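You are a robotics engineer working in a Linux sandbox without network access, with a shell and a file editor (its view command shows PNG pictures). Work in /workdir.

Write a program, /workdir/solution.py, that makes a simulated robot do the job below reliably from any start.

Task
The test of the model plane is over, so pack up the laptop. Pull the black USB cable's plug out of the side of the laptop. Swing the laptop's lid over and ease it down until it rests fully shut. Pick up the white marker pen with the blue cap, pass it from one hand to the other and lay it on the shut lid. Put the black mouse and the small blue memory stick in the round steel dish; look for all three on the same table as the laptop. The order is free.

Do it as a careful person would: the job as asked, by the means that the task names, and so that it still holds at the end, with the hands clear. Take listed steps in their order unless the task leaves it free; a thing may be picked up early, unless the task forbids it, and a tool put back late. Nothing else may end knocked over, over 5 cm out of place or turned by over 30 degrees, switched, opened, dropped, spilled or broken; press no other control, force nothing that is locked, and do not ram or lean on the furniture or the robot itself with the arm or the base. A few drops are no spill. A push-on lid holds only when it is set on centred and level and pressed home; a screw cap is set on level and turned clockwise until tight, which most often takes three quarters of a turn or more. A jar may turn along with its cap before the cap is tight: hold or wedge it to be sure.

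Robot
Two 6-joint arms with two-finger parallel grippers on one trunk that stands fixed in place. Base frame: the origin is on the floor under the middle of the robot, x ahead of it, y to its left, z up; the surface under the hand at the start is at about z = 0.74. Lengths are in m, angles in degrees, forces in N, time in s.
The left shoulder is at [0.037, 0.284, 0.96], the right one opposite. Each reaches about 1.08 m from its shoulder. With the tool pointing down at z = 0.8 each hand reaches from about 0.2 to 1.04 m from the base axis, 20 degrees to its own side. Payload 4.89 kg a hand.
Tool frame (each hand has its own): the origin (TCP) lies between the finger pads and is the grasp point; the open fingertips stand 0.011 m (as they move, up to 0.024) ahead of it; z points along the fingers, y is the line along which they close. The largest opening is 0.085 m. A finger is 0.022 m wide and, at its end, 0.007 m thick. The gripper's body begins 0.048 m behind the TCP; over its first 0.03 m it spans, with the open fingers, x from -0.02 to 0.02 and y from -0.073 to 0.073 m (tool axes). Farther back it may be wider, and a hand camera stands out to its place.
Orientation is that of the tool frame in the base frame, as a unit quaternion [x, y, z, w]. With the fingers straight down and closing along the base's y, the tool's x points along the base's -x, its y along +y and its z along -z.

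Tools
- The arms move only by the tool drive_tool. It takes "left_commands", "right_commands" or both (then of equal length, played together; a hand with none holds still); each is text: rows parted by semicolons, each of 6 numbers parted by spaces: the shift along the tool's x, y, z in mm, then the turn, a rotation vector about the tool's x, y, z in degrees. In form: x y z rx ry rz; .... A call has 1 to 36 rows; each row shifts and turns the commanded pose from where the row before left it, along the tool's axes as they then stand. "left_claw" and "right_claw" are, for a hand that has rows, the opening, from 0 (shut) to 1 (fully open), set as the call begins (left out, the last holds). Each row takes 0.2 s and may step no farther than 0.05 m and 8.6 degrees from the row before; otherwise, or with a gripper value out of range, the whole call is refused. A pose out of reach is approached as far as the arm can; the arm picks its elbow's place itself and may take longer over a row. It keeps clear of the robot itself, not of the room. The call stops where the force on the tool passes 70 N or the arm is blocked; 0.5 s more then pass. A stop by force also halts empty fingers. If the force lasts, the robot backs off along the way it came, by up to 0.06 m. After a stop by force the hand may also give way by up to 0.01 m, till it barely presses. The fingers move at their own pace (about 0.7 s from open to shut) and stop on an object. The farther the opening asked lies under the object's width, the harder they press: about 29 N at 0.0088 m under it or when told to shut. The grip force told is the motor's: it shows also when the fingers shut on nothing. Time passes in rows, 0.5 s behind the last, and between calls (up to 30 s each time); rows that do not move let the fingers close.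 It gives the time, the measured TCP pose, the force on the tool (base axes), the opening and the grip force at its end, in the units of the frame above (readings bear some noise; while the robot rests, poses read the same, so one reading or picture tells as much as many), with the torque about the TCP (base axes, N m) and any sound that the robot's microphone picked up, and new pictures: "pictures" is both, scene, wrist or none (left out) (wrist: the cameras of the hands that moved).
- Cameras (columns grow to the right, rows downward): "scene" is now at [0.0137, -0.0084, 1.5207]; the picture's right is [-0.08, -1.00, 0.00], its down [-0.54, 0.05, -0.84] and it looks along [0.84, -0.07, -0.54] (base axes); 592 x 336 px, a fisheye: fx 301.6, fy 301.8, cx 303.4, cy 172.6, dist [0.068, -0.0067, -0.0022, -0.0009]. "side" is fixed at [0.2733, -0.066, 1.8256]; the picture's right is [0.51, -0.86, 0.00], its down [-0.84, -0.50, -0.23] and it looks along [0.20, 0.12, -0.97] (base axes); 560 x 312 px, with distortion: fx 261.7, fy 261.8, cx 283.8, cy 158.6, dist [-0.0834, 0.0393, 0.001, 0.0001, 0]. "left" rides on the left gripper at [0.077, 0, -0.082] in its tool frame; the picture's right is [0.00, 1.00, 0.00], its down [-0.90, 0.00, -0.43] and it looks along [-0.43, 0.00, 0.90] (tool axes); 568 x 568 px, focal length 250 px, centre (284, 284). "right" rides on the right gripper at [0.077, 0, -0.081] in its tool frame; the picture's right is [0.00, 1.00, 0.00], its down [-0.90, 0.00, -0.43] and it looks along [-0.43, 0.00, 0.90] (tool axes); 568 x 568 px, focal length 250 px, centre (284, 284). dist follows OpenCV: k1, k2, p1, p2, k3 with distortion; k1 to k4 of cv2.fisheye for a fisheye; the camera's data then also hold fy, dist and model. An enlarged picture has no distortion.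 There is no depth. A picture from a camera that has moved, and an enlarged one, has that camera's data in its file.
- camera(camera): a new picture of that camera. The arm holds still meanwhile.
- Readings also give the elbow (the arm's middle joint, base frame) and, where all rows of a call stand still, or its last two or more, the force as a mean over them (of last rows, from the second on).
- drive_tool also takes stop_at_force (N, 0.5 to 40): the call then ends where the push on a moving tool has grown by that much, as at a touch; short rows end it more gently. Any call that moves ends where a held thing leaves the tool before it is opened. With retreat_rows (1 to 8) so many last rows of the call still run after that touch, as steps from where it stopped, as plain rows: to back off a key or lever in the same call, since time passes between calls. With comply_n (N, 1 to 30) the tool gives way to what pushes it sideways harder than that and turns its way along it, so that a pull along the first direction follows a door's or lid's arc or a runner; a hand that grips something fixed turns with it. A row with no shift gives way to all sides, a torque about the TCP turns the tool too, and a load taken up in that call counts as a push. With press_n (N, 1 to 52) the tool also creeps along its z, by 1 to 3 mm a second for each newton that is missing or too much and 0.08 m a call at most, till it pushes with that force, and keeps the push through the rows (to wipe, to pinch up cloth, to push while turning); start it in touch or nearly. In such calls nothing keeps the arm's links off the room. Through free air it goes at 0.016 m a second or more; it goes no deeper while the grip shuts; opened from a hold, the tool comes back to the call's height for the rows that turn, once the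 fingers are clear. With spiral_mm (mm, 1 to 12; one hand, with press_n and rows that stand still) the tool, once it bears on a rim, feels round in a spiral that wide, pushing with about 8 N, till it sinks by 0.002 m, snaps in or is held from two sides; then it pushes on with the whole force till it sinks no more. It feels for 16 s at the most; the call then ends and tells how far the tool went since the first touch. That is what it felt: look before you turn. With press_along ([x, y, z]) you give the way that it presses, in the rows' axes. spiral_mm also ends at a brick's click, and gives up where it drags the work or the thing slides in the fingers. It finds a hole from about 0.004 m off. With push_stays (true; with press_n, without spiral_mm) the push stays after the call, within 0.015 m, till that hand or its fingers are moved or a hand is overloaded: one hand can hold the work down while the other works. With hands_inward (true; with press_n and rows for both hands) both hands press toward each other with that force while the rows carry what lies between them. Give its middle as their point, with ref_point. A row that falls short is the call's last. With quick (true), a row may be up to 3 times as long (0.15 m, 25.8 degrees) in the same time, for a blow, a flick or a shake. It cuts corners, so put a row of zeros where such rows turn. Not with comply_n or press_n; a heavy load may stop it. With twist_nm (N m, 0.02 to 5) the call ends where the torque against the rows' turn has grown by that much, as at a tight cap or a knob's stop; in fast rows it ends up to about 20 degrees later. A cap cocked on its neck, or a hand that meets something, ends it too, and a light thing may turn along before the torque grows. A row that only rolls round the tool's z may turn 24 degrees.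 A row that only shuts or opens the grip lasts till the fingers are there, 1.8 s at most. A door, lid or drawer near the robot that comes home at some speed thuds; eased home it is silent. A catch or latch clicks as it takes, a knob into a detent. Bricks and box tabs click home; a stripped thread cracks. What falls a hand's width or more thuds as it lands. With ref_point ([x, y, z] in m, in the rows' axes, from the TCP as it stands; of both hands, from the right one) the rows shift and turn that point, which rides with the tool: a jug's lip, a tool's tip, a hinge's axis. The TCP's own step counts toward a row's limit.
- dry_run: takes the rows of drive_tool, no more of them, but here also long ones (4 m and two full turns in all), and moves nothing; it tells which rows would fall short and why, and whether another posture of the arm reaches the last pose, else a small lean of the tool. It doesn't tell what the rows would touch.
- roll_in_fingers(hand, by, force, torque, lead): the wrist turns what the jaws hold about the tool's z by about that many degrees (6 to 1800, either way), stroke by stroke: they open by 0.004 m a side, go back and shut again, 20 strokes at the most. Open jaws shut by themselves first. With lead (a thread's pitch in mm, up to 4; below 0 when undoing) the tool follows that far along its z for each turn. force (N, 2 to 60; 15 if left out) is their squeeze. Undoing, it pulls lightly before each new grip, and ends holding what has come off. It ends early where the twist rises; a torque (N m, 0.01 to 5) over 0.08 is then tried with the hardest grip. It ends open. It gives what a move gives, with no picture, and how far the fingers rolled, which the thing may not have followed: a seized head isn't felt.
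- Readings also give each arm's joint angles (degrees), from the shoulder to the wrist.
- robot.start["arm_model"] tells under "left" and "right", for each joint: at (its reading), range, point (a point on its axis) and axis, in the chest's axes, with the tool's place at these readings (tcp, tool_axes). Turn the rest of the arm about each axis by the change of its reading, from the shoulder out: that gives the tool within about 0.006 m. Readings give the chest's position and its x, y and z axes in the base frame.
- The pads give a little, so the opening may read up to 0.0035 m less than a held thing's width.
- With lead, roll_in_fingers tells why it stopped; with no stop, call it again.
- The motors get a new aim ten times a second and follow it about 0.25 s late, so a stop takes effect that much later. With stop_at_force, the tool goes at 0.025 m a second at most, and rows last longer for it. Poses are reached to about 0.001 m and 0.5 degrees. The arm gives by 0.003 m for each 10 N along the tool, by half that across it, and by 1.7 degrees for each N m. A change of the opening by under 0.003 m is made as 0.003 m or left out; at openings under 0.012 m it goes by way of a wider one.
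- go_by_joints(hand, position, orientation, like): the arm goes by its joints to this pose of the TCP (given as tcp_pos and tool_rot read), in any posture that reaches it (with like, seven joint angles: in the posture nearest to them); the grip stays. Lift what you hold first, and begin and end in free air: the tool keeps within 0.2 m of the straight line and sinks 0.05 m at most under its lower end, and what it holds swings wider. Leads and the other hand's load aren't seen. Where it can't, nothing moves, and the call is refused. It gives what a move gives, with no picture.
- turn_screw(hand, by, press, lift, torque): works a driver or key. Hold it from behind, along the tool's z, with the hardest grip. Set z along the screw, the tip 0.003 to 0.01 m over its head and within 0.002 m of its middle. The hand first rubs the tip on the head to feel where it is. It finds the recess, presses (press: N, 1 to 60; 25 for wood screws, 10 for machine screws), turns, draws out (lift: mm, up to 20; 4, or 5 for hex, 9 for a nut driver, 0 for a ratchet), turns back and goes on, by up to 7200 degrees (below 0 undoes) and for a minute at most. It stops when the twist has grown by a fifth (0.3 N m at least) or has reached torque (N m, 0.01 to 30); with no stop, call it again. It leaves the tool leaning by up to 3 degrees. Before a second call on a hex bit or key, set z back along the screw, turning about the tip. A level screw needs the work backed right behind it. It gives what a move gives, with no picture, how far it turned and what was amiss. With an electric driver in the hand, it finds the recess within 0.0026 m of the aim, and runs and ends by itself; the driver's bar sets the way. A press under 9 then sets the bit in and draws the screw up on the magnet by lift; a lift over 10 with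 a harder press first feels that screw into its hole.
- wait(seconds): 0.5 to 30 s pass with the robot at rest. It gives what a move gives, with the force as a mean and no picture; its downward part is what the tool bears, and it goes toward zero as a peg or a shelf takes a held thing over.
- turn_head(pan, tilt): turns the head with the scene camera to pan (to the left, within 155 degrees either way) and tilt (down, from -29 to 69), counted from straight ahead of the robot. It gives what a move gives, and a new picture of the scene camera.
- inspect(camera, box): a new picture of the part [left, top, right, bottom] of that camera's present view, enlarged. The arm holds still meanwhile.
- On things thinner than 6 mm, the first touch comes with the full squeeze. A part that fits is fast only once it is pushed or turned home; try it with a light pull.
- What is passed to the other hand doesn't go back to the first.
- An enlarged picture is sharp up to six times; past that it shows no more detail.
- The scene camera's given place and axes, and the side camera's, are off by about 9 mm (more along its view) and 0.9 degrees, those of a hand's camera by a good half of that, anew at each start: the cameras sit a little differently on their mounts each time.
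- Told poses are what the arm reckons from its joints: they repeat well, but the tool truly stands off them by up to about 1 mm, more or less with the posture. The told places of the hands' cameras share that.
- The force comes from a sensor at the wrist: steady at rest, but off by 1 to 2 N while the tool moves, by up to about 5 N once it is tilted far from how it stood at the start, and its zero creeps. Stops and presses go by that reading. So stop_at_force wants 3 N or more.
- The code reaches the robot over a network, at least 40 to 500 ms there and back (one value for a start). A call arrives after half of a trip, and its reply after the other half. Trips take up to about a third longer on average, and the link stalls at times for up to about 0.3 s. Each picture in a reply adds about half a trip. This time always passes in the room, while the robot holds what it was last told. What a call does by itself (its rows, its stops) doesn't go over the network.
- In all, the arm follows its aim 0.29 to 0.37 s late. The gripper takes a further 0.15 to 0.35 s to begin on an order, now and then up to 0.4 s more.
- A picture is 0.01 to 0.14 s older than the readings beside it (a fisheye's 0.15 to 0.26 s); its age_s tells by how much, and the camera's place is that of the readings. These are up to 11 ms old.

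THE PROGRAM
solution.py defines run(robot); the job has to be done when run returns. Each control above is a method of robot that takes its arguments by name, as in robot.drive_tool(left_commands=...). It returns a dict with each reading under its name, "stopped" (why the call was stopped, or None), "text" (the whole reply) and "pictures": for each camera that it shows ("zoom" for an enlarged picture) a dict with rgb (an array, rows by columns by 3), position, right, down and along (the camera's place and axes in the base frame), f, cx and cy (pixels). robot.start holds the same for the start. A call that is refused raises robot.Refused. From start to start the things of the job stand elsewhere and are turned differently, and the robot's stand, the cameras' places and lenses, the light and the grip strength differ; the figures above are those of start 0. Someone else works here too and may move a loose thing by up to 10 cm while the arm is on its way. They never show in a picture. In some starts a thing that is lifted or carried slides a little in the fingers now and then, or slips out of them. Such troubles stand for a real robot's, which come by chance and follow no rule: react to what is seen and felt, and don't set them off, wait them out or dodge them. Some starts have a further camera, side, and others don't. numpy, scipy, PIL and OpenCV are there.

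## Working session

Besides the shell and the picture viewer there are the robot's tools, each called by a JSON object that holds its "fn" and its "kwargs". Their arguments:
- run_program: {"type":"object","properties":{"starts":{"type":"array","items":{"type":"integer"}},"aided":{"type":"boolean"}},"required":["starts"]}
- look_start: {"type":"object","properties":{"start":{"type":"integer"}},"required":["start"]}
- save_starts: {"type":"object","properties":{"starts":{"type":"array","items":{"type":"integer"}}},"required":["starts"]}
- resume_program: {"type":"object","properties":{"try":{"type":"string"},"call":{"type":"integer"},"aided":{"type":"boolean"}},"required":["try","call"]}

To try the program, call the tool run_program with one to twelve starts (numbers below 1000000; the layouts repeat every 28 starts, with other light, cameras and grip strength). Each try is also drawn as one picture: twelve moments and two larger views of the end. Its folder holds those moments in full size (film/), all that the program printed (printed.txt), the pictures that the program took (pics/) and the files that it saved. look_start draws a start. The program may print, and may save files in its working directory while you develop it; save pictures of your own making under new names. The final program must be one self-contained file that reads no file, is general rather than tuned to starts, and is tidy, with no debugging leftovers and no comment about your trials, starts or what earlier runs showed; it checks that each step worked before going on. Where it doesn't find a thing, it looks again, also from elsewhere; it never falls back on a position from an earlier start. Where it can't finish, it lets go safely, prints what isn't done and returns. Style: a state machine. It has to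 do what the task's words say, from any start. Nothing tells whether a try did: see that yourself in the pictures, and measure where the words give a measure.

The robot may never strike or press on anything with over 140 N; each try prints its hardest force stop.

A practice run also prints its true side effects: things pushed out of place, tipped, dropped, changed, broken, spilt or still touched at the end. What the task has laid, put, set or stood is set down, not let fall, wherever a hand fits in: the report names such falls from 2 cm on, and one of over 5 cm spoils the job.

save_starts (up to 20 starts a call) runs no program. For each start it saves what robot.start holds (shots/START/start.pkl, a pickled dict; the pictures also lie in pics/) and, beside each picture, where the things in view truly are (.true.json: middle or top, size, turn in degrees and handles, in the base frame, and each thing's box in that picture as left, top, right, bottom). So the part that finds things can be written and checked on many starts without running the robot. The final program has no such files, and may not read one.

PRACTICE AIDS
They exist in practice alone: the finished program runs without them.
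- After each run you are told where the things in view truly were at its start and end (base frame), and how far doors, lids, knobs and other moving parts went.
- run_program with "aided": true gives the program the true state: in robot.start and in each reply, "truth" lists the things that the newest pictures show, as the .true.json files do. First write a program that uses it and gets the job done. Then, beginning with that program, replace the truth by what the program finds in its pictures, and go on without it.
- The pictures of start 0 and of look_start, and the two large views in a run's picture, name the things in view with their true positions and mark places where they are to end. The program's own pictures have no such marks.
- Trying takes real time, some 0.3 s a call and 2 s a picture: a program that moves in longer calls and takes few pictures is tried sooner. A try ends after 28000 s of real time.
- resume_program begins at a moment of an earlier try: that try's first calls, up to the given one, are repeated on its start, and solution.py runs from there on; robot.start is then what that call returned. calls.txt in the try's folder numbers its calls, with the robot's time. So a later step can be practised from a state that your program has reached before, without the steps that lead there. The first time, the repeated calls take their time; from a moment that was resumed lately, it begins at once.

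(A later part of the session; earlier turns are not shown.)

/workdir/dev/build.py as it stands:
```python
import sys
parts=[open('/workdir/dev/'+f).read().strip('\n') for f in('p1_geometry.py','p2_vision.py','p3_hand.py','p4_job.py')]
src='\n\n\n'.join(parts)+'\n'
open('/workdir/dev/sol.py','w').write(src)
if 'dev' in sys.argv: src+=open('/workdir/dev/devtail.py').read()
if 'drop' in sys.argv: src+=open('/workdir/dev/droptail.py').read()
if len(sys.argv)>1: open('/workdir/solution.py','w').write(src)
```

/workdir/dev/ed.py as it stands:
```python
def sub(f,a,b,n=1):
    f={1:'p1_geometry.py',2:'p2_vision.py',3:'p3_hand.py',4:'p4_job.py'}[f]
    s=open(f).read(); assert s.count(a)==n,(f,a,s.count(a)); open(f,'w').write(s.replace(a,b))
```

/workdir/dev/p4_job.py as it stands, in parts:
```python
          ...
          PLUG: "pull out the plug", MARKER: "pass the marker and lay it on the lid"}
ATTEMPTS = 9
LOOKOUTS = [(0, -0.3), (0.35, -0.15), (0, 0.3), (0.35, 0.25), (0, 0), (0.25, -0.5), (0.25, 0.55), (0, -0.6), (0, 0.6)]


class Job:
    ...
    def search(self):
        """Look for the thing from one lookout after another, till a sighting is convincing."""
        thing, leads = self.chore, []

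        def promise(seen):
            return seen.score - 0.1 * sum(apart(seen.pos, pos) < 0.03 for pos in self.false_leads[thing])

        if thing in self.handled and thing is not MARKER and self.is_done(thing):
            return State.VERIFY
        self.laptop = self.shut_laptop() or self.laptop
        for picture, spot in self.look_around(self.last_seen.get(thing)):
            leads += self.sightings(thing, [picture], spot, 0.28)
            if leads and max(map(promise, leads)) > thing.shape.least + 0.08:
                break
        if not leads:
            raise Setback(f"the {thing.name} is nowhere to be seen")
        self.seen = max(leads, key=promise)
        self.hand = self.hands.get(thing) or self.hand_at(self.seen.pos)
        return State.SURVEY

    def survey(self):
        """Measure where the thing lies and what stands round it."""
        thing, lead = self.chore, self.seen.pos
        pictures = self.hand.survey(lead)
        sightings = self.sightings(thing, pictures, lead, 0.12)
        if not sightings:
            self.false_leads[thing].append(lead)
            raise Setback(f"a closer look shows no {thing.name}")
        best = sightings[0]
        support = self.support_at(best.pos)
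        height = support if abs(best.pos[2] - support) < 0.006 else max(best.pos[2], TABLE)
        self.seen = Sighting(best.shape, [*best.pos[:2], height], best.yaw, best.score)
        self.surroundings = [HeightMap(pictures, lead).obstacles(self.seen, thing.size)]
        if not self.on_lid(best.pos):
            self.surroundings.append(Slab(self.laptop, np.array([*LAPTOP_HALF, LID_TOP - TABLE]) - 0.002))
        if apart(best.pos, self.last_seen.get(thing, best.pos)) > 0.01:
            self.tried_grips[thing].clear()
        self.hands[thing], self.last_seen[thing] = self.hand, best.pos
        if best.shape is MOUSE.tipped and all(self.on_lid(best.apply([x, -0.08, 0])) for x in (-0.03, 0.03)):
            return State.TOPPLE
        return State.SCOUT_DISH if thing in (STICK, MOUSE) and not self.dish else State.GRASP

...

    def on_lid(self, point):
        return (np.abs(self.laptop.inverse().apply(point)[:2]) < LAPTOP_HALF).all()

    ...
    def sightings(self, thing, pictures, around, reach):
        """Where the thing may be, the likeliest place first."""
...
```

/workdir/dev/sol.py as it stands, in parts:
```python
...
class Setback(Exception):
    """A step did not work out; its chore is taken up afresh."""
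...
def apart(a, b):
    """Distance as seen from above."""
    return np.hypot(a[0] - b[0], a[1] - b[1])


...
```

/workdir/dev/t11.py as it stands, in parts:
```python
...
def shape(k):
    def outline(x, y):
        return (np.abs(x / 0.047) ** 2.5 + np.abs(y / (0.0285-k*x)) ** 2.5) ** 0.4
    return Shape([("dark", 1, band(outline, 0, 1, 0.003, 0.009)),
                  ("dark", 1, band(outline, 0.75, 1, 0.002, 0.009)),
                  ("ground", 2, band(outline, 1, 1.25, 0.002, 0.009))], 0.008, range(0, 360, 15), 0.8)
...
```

```bash
cd /workdir/dev && cat p2_vision.py
```

```text
# ---------------------------------------------------------------- pictures

def white_balance(rgb):
    """The gains for red, green and blue that give the table, the warmest large area in view, the colour of wood."""
    pixels = np.log(cv2.blur(rgb, (5, 5))[::3, ::3].reshape(-1, 3) + 5.0)
    tints = (pixels - pixels[:, :1])[(pixels[:, 1] > np.log(70)) & (pixels[:, 0] < np.log(255))]
    tints = tints[np.abs(tints[:, 1] - tints[:, 2] / 3) < 0.14]
    gains = np.exp(WOOD_TINT - np.median(tints[tints[:, 2] < np.percentile(tints[:, 2], 10) + 0.15], axis=0))
    return (gains / gains.min()).astype(np.float32)


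class Picture:
    """A hand camera's picture, with its colours sorted and the robot's own parts masked."""

    def __init__(self, data, gains, mount, in_the_way):
        self.rgb, self.focal = data["rgb"], data["f"]
        self.centre = np.array([data["cx"], data["cy"]]) - 0.5
        self.told = Pose(data["position"], np.column_stack([data["right"], data["down"], data["along"]]))
        self.remount(np.zeros(6) if mount is None else mount)
        self.clear = self.mask(in_the_way, 18 if mount is None else 5)
        self.colours = self.sort_colours(gains)

    def remount(self, mount):
        """Correct the told place by a shift and a rotation vector in the camera's axes."""
        self.pose = self.told @ Pose(mount[:3], rotation(mount[3:]))

    def project(self, points):
        local = (points - self.pose.pos) @ self.pose.rot
        return self.focal * local[..., :2] / np.maximum(local[..., 2:], 1e-3) + self.centre

    def rays(self, pixels):
        rays = np.column_stack([(pixels - self.centre) / self.focal, np.ones(len(pixels))]) @ self.pose.rot.T
        return rays / np.linalg.norm(rays, axis=1, keepdims=True)

    def mask(self, balls, margin):
        clear = np.full(self.rgb.shape[:2], 255, np.uint8)
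        clear[int(0.82 * len(clear)):] = 0
        offsets = balls[:, :3] - self.pose.pos
        for pixel, offset, radius in zip(self.project(balls[:, :3]), offsets, balls[:, 3]):
            depth = offset @ self.pose.rot[:, 2]
            if depth > 2 * radius:
                size = self.focal * radius * np.linalg.norm(offset) / depth ** 2 + margin
                cv2.circle(clear, tuple(int(v) for v in pixel), int(size), 0, -1)
        return clear

    def sort_colours(self, gains):
        """For each kind of surface, how much each pixel looks like it; the table sets the scale of brightness."""
        smooth = cv2.GaussianBlur(np.float32(self.rgb), (0, 0), 0.6)
        red, green, blue = cv2.split(np.minimum((smooth + 5) * gains, 260))
        warm = np.maximum(np.log(blue / red) / WOOD_TINT[2], np.log(blue / green) / (WOOD_TINT[2] - WOOD_TINT[1]))
        woody = ramp(warm, 0.35, 0.75) * ramp(np.abs(np.log(green / red) - WOOD_TINT[1]), 0.33, 0.2)
        table = (self.clear > 0) & (woody > 0.9) & (green > 70)
        table_light = np.median(green[table]) if table.mean() > 0.02 else 185
        light = green / table_light
        dark = ramp(light, 0.42, 0.26)
        greenish = (green - red) / np.maximum(blue - red, 1)
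        bluish = (ramp(np.log(blue / red), 0.15, 0.4) * ramp(np.abs(greenish - 0.28), 0.3, 0.18)
                  * ramp(blue / table_light, 0.25, 0.4))
        spread = np.log(np.maximum.reduce([red, green, blue]) / np.minimum.reduce([red, green, blue]))
        grey = ramp(spread, 0.5, 0.3) * ramp(warm, 0.75, 0.35) * (1 - dark)
        wood = woody * (1 - dark)
        kinds = {"dark": dark, "wood": wood, "blue": bluish, "grey": grey, "white": grey * ramp(light, 0.5, 0.8),
                 "ground": np.minimum(wood + grey, 1)}
        return {name: np.dstack([np.uint8(amount * self.clear), self.clear]) for name, amount in kinds.items()}

    def sample(self, kind, points):
        """For each row of points: how many of them show this kind of surface, and how many are in view."""
        pixels = np.float32(self.project(points))
        amount, seen = cv2.remap(self.colours[kind.split()[-1]], pixels, None, cv2.INTER_LINEAR).sum(1).T / 255
        return seen - amount if kind.startswith("not ") else amount, seen


def corner_features(picture):
    grey = cv2.cvtColor(picture.rgb, cv2.COLOR_RGB2GRAY)
    enlarged = cv2.resize(grey, None, fx=1.5, fy=1.5, interpolation=cv2.INTER_CUBIC)
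    sift = cv2.SIFT_create(2500, contrastThreshold=0.02, enable_precise_upscale=True)
    corners, looks = sift.detectAndCompute(enlarged, cv2.resize(picture.clear, None, fx=1.5, fy=1.5))
    if len(corners) < 2:
        raise Setback("a picture shows nothing")
    return (np.array([corner.pt for corner in corners]) + 0.5) / 1.5 - 0.5, np.sqrt(looks / looks.sum(1, keepdims=True))


def cross_rays(first, first_pixels, second, second_pixels):
    """For matched pixels: the height at which their rays pass each other, and their miss in pixels."""
    a, b = first.rays(first_pixels), second.rays(second_pixels)
    normal, base = np.cross(a, b), second.pose.pos - first.pose.pos
    square = np.maximum((normal ** 2).sum(1), 1e-9)
    along_a, along_b = [(np.cross(base, other) * normal).sum(1) / square for other in (b, a)]
    miss = normal @ base / np.sqrt(square) / np.hypot(along_a, along_b) * first.focal
    return first.pose.pos[2] + along_a * a[:, 2], miss


def calibrate(pictures):
    """How the camera truly sits on its mount: the correction that makes the rays to matched features meet."""
    matches = []
    for (first, (pixels_a, looks_a)), (second, (pixels_b, looks_b)) in itertools.combinations(
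            [(picture, corner_features(picture)) for picture in pictures], 2):
        unlike = np.sqrt(np.maximum(2 - 2 * looks_a @ looks_b.T, 0))
        partner, (best, next_best) = unlike.argmin(1), np.partition(unlike, 1, axis=1)[:, :2].T
        sure = (best < 0.8 * next_best) & (unlike.argmin(0)[partner] == np.arange(len(partner)))
        a, b = pixels_a[sure], pixels_b[partner[sure]]
        height, miss = cross_rays(first, a, second, b)
        fair = (np.abs(miss) < 14) & (height > TABLE - 0.06) & (height < FREE_HEIGHT)
        matches.append((first, a[fair], second, b[fair]))

    def misses(mount):
        for picture in pictures:
            picture.remount(mount)
        return np.concatenate([cross_rays(*match)[1] for match in matches] + [mount[:3] * 60, mount[3:] * 30])

    mount = np.zeros(6)
    for tolerance in (2.0, 0.4):
        mount = least_squares(misses, mount, loss="cauchy", f_scale=tolerance, x_scale=0.005).x
    if (np.abs(misses(mount)) < 1).sum() < 150:
        raise Setback("too few features to calibrate the camera")
    return mount


# ---------------------------------------------------------------- finding things by their looks

class Sighting(Pose):
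    """Where a shape was seen: on its support under its middle, turned by yaw."""

    def __init__(self, shape, pos, yaw, score):
        super().__init__(pos, turn(UP, yaw))
        self.shape, self.yaw, self.score = shape, yaw, score


def region(inside, step, height, reach=0.2):
    """Grid points at a height, for which inside(x, y) holds."""
    line = (np.arange(-round(reach / step), round(reach / step)) + 0.5) * step
    x, y = np.meshgrid(line, line)
    keep = inside(x, y)
    return np.column_stack([x[keep], y[keep], np.full(keep.sum(), height)])


def box(back, front, half_width):
    """How far (x, y) lies outside a rectangle."""
    return lambda x, y: np.maximum(np.maximum(back - x, x - front), np.abs(y) - half_width)


def band(outside, low, high, step, height):
    return region(lambda x, y: (outside(x, y) > low) & (outside(x, y) <= high), step, height)


class Shape:
    """A thing's looks, as parts: each a kind of surface, a weight, and points that show it."""

    def __init__(self, parts, grid, yaws, least):
        self.parts, self.grid, self.yaws, self.least = parts, grid, np.array(yaws, float), least
        self.radius = max(np.hypot(*points[:, :2].T).max() for _, _, points in parts)
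        shuffle = np.random.default_rng(0).permutation
        self.sketch = [(kind, weight, shuffle(points)[:40]) for kind, weight, points in parts]

    @staticmethod
    def spread(points, places, frame):
        """The points for each of the places (x, y, z, yaw), which are given in the frame."""
        cos, sin = (f(np.radians(places[:, 3:])) for f in (np.cos, np.sin))
        x, y, z = points.T
        return frame.apply(np.stack([cos * x - sin * y + places[:, :1], sin * x + cos * y + places[:, 1:2],
                                     z + places[:, 2:3]], -1))

    def scores(self, parts, pictures, places, frame):
        """How well all parts agree with the pictures; the worst pictures are left out, as it may be hidden there."""
        logs = np.zeros((len(pictures), len(places)))
        for kind, weight, points in parts:
            world = self.spread(points, places, frame)
            for row, picture in zip(logs, pictures):
                amount, seen = picture.sample(kind, world)
                row += weight * np.log(amount / np.maximum(seen, 0.35 * len(points)) + 0.05)
        each = np.exp(logs / sum(weight for _, weight, _ in parts)) - 0.05
        return np.sort(each, axis=0)[len(pictures) * 2 // 5:].mean(0)

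    def seeds(self, pictures, around, reach, levels, yaws, frame):
        """The places to try; if there are very many, only those at which the first part's middle looks right."""
        kind, _, points = self.parts[0]
        anchor = points.mean(0)
        spots = np.vstack([region(lambda x, y: np.hypot(x, y) < reach, self.grid, level + anchor[2], reach)
                           for level in levels]) + [around[0], around[1], 0]
        if len(spots) * len(yaws) * len(pictures) > 40000:
            votes = sum(picture.sample(kind, frame.apply(spots)[:, None])[0] for picture in pictures)
            spots = spots[votes > 0.3 * len(pictures)]
        return np.vstack([np.column_stack([spots - turn(UP, yaw) @ anchor, np.full(len(spots), yaw)]) for yaw in yaws])

    def refine(self, pictures, place, frame=BASE):
        """The best place near this one. More than two pictures also tell the height of the support."""
        steps = np.array([self.grid / 2, self.grid / 2, 0.003 * (len(pictures) > 2),
                          np.degrees(self.grid / 2 / self.radius) * (len(self.yaws) > 1)])
        moves = np.unique(np.array(list(itertools.product((-1, 0, 1), repeat=4))) * steps, axis=0)
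        for _ in range(30):
            scores = self.scores(self.parts, pictures, place + moves, frame)
            move = moves[scores.argmax()]
            place = place + move
            if not move.any():
                moves = moves / 2
                if moves[:, 0].max() < 0.0002:
                    break
        return Sighting(self, place[:3], place[3], scores.max())

    def find_all(self, pictures, around, reach, levels=(TABLE,), yaws=None, frame=BASE, leniency=0.0):
        """The sightings within reach of a point, the best first."""
        least = self.least - leniency
        places = self.seeds(pictures, around, reach, levels, self.yaws if yaws is None else yaws, frame)
        if not len(places):
            return []
        rough = np.concatenate([self.scores(self.sketch, pictures, lot, frame)
                                for lot in np.array_split(places, len(places) // 5000 + 1)])
        sightings = []
        while len(sightings) < 5 and rough.max() > 0.7 * least:
            shortlist = places[rough >= max(np.sort(rough)[-100:][0], 0.7 * least)]
            place = shortlist[self.scores(self.parts, pictures, shortlist, frame).argmax()]
            sightings.append(self.refine(pictures, place, frame))
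            alike = np.cos(np.radians(places[:, 3] - place[3])) > 0
            rough[alike & (apart(places.T, place) < 0.8 * self.radius)] = 0
        return sorted((seen for seen in sightings if seen.score > least), key=lambda seen: -seen.score)

    def find(self, *where, **how):
        return next(iter(self.find_all(*where, **how)), None)


def stick_shape(half_width, z):
    body, metal = box(-0.029, 0.016, half_width), box(0.017, 0.028, half_width - 0.004)
    return Shape([("blue", 2, band(body, -1, 0, 0.0015, z)),
                  ("not blue", 2, band(body, 0, 0.007, 0.0015, z)),
                  ("not wood", 0.5, band(metal, -1, 0, 0.0015, z))], 0.005, range(0, 360, 15), 0.66)


def mouse_shape():
    """x points to the buttons, toward which it narrows."""
    def outline(x, y):
        return (np.abs(x / 0.047) ** 2.5 + np.abs(y / (0.0285 - 0.05 * x)) ** 2.5) ** 0.4

    return Shape([("dark", 1, band(outline, 0, 1, 0.003, 0.009)),
                  ("dark", 1, band(outline, 0.75, 1, 0.002, 0.009)),
                  ("ground", 2, band(outline, 1, 1.25, 0.002, 0.009))], 0.008, range(0, 360, 15), 0.8)


def tipped_mouse_shape():
    """The mouse on its side, with y pointing from its underside to its back."""
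    def section(z):
        def outside(x, y):
            size = (np.abs(x / 0.047) ** 2.5 + np.abs((y + 0.0175) / 0.036) ** 2.5 + abs(z / 0.029 - 0.9) ** 2.5) ** 0.4
            return np.maximum(0.04 * (size - 1), -0.0175 - y)
        return outside

    return Shape([("dark", 1, band(section(0.026), -1, 0, 0.003, 0.026)),
                  ("dark", 1.5, np.vstack([band(section(z), -0.004, 0, 0.002, z) for z in (0.008, 0.026, 0.044)])),
                  ("ground", 1.5, band(section(0.026), 0.003, 0.011, 0.002, 0.026))], 0.008, range(0, 360, 15), 0.82)


def marker_shape():
    cap, barrel, end, z = box(0.019, 0.0675, 0.009), box(-0.06, 0.019, 0.008), box(-0.0675, -0.06, 0.008), 0.009

    def beside(x, y):
        return (np.abs(y) > 0.009) & (np.abs(y) < 0.016) & (barrel(x, 0) < 0)

    def rounded(points):
        over_barrel = np.abs(points[:, 0]) < 0.0675
        return points + UP * (over_barrel * np.sqrt(np.maximum(0.008 ** 2 - points[:, 1] ** 2, 0)))[:, None]

    return Shape([("blue", 1, rounded(band(cap, -1, 0, 0.002, z))),
                  ("blue", 0.4, rounded(band(end, -1, 0, 0.0015, z))),
                  ("white", 1, rounded(band(barrel, -1, 0, 0.002, z))),
                  ("not blue", 1, rounded(band(lambda x, y: np.minimum(cap(x, y), end(x, y)), 0, 0.007, 0.002, z))),
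                  ("not white", 0.3, region(beside, 0.002, z))], 0.005, range(0, 360, 5), 0.58)


def plug_shape():
    """The origin is the middle of its body; x points to the socket."""
    half, z = PLUG_LENGTH / 2, 0.009

    def beside(x, y):
        return (box(-half - 0.006, half - 0.002, 0.016)(x, y) < 0) & (np.abs(y) > np.where(x > -half, 0.008, 0.006))

    return Shape([("dark", 2, band(box(-half, half, 0.008), -1, 0, 0.001, z)),
                  ("dark", 0.5, band(box(-half - 0.01, -half, 0.003), -1, 0, 0.001, z)),
                  ("not dark", 2, region(beside, 0.001, z))], 0.003, range(0, 360, 10), 0.7)


def dish_shape():
    z = DISH_RIM - TABLE
    return Shape([("not wood", 0.5, band(np.hypot, 0, 0.06, 0.008, z)),
                  ("not wood", 1, band(np.hypot, 0.064, 0.075, 0.003, z)),
                  ("grey", 0.5, band(np.hypot, 0.056, 0.074, 0.005, z)),
                  ("wood", 1.5, band(np.hypot, 0.075, 0.086, 0.003, z))], 0.008, [0], 0.78)


def laptop_shape(lid_angle):
    """The laptop with its lid shut (0), or open far enough to show its screen; x points to the hinge."""
    depth, width = LAPTOP_HALF
    outline = box(-depth, depth, width)
    z = 0.015 if lid_angle else LID_TOP - TABLE
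    rim, surround = band(outline, -0.012, 0, 0.004, z), band(outline, 0, 0.012, 0.004, z)
    if not lid_angle:
        return Shape([("grey", 1, band(outline, -1, 0, 0.015, z)), ("grey", 1.5, rim),
                      ("not grey", 1.2, surround[surround[:, 0] > -depth]),
                      ("not grey", 0.3, surround[surround[:, 0] < -depth])], 0.014, range(-40, 41, 5), 0.68)
    screen = box(-LID_LENGTH / 2, LID_LENGTH / 2, width)
    lid = Pose(HINGE, turn([0, 1, 0], lid_angle)) @ Pose([-LID_LENGTH / 2, 0, 0])
    around_screen = band(screen, 0, 0.015, 0.005, 0)
    return Shape([("grey", 1, band(box(-depth, -0.02, width), -1, 0, 0.012, z)), ("grey", 1, rim),
                  ("not grey", 1, surround[surround[:, 0] < depth - 0.02]),
                  ("dark", 2, lid.apply(band(screen, -1, 0, 0.015, 0))),
                  ("dark", 0.7, lid.apply(band(screen, -0.015, 0, 0.005, 0))),
                  ("not dark", 1, lid.apply(around_screen))], 0.014, range(-40, 41, 5), 0.6)


DISH = dish_shape()
LAPTOPS = {lid_angle: laptop_shape(lid_angle) for lid_angle in (110, 95, 125, 0)}


def laptop_in(picture, around, reach):
    """The laptop and its lid's angle, or None twice. It counts as shut only if no screen shows."""
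    for lid_angle, shape in LAPTOPS.items():
        laptop = shape.find([picture], around, reach)
        if laptop:
            return laptop, lid_angle
    return None, None


# ---------------------------------------------------------------- what stands in the way

class HeightMap:
    """The heights of the edges around a point, from pictures taken all round it. All under an edge counts as solid."""

    CELL, CELLS = 0.002, 240
    LEVELS = np.arange(TABLE - 0.009, TABLE + 0.18, 0.003)
    WITNESSES = 4           # pictures that must show an edge
    LEAST_CLUSTER = 60      # edge pixels; fewer are a chance match

    def __init__(self, pictures, middle):
        self.corner = np.array(middle[:2]) - self.CELL * self.CELLS / 2
        images = [np.dstack([16 * np.sqrt(cv2.GaussianBlur(picture.rgb.astype(np.float32), (0, 0), 0.7)),
                             picture.clear / np.float32(255)]) for picture in pictures]
        agreement = np.array([self.agreement(pictures, images, level) for level in self.LEVELS])
        edges = [self.edge_cells(picture, image, agreement) for picture, image in zip(pictures, images)]
        votes = np.zeros(agreement.shape, np.uint8)
        for cells in edges:
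            marked = np.zeros_like(votes)
            marked[tuple(cells)] = 1
            votes += ndimage.maximum_filter(marked, 3)
        cells = np.hstack(edges)
        cluster = ndimage.label(votes >= self.WITNESSES, np.ones((3, 3, 3)))[0][tuple(cells)]
        level, row, column = cells[:, (cluster > 0) & (np.bincount(cluster)[cluster] >= self.LEAST_CLUSTER)]
        self.heights = np.full((self.CELLS, self.CELLS), TABLE)
        np.maximum.at(self.heights, (row, column), self.LEVELS[level])

    def agreement(self, pictures, images, level):
        """How alike the pictures' gradients are when all are laid onto the plane at this level."""
        total = own = count = 0
        for picture, image in zip(pictures, images):
            lens = np.array([[picture.focal, 0, picture.centre[0]], [0, picture.focal, picture.centre[1]], [0, 0, 1]])
            plane = np.column_stack([[0, self.CELL, 0], [self.CELL, 0, 0], [*self.corner, level] - picture.pose.pos])
            flat = cv2.warpPerspective(image, lens @ picture.pose.rot.T @ plane, (self.CELLS, self.CELLS),
                                       flags=cv2.INTER_LINEAR | cv2.WARP_INVERSE_MAP)
            seen = cv2.erode((flat[..., 3] > 0.99).astype(np.float32), np.ones((5, 5)))
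            slope = np.dstack([cv2.Sobel(flat[..., :3], -1, *order, scale=1 / 8) for order in ((1, 0), (0, 1))])
            energy = np.einsum("ijk,ijk->ij", slope, slope)
            gain = seen / np.sqrt(cv2.GaussianBlur(energy, (0, 0), 2) + 25)
            total, own, count = total + slope * gain[..., None], own + energy * gain ** 2, count + seen
        shared = cv2.GaussianBlur(np.einsum("ijk,ijk->ij", total, total) - own, (0, 0), 1.2)
        return shared / np.maximum(count * (count - 1), 16) * (count >= self.WITNESSES)

    def edge_cells(self, picture, image, agreement):
        """For each edge pixel, the cell (level, row, column) on its ray where the pictures agree best."""
        edges = cv2.Canny(np.uint8(image[..., :3].clip(0, 255)), 22, 45, L2gradient=True) & picture.clear
        rays = picture.rays(np.argwhere(edges)[:, ::-1])
        rays = rays[rays[:, 2] < -0.45]
        run = (self.LEVELS - picture.pose.pos[2]) / rays[:, 2:]
        rows, columns = [(picture.pose.pos[k] + rays[:, k:k + 1] * run - self.corner[k]) / self.CELL for k in (0, 1)]
        track = np.array([np.broadcast_to(np.arange(len(self.LEVELS)), run.shape), rows, columns])
        along = ndimage.map_coordinates(agreement, track, order=1)
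        level, best = along.argmax(1), along.max(1)
        wholly_inside = (track[1:].min((0, 2)) > 0) & (track[1:].max((0, 2)) < self.CELLS - 1)
        good = (best > np.where(wholly_inside, 0.2, 0.45)) & (level < len(self.LEVELS) - 3)
        return np.rint(track[:, np.flatnonzero(good), level[good]]).astype(int)

    def obstacles(self, spared, size):
        """What else, besides the spared thing of this size, stands up from that thing's support."""
        spots = np.dstack([*np.indices(self.heights.shape) * self.CELL + self.corner[:, None, None], self.heights])
        extent = [size[0] / 2 + 0.006, size[1] / 2 + 0.006, max(size[1:]) + 0.015]
        within = (np.abs(spared.inverse().apply(spots)) < extent).all(-1)
        standing = ~within & (self.heights > spared.pos[2] + 0.004)
        tops = spots[standing]
        return Terrain(np.vstack([tops[tops[:, 2] - drop > TABLE] - drop * UP for drop in np.arange(0, 0.18, 0.003)]))


class Terrain:
    """Obstacles made of points."""

    def __init__(self, points):
        self.tree = KDTree(points)

    def room(self, balls):
        """How far the balls stay from the nearest obstacle; beyond 2 cm, it may count as infinite."""
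        distances, _ = self.tree.query(balls[:, :3], distance_upper_bound=balls[:, 3].max() + 0.02)
        return np.min(distances - balls[:, 3])


class Body:
    """An obstacle made of balls."""

    def __init__(self, balls):
        self.balls = balls

    def room(self, balls):
        return np.min(cdist(balls[:, :3], self.balls[:, :3]) - balls[:, 3:] - self.balls[:, 3])


class Slab:
    """An obstacle that reaches this far to either side of a pose, along each of its axes."""

    def __init__(self, pose, extent):
        self.pose, self.extent = pose, extent

    def room(self, balls):
        beyond = np.maximum(np.abs(self.pose.inverse().apply(balls[:, :3])) - self.extent, 0)
        return np.min(np.linalg.norm(beyond, axis=1) - balls[:, 3])


def crowding(obstacles, parts, margin):
    """By how much the parts, taken together, come nearer to an obstacle than the margin."""
    return sum(max(margin - obstacle.room(balls), 0) for obstacle in obstacles for balls in parts)
```

```bash
cd /workdir/runs && ls | tail -30; for th in "memory stick" mouse marker plug; do echo $th; cat 01[5-9]*/notes.txt 02[0-3]*/notes.txt | awk '/^survey/{f=1} /^search/{f=0} f && /seen/{print; f=0}' | grep "seen $th" | sed 's/.* s\([01]\.[0-9]*\).*/\1/' | sort | uniq -c | tr '\n' ' '; echo; done
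```

```text
021_start210
021_start211
022_start212
022_start213
022_start214
022_start215
022_start217
022_start218
022_start219
023_start220
023_start222
023_start224
023_start225
023_start226
023_start227
023_start228
024_start212
024_start213
024_start214
024_start215
024_start217
024_start218
024_start219
025_start212
025_start213
025_start214
025_start215
025_start217
025_start218
025_start219
memory stick
      2 0.86       1 0.87       4 0.88       7 0.89      14 0.90       8 0.91       3 0.92       4 0.93 
mouse
     10 0.93      30 0.94 
marker
      1 0.87       3 0.89       4 0.90       7 0.91       9 0.92      15 0.93       3 0.94 
plug
      1 0.90       2 0.91       5 0.92       5 0.93      18 0.94      11 0.95       2 0.96 
```

```bash
cd /workdir/dev && cat > e4.py <<'EOF'
from ed import sub
sub(4, '''        thing, leads = self.chore, []

        def promise(seen):
            return seen.score - 0.1 * sum(apart(seen.pos, pos) < 0.03 for pos in self.false_leads[thing])

''', '''        thing, leads = self.chore, []
''')
sub(4, '''            if leads and max(map(promise, leads)) > thing.shape.least + 0.08:
''', '''            if any(seen.score > seen.shape.least + 0.08 and not self.doubts(seen.pos) for seen in leads):
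''')
sub(4, '''max(leads, key=promise)''', '''max(leads, key=lambda seen: seen.score - 0.15 * self.doubts(seen.pos))''')
sub(4, '''        if not sightings:
            self.false_leads[thing].append(lead)
            raise Setback(f"a closer look shows no {thing.name}")
''', '''        if not sightings or sightings[0].score < BEYOND_DOUBT and not self.doubts(lead):
            self.false_leads[thing].append(lead)
            raise Setback(f"a closer look does not confirm the {thing.name}")
''')
sub(4, '''    def on_lid(self, point):
''', '''    def doubts(self, point):
        """How often a closer look at this place did not confirm the thing that is sought."""
        return sum(apart(point, lead) < 0.03 for lead in self.false_leads[self.chore])

    def on_lid(self, point):
''')
sub(4, '''ATTEMPTS = 9
''', '''ATTEMPTS = 9
BEYOND_DOUBT = 0.82     # a thing that matches less well is taken only if a further search turns up nothing better
''')
EOF
python3 e4.py && python3 build.py dev drop && python3 -c "import sol"
```

```text
(no output)
```

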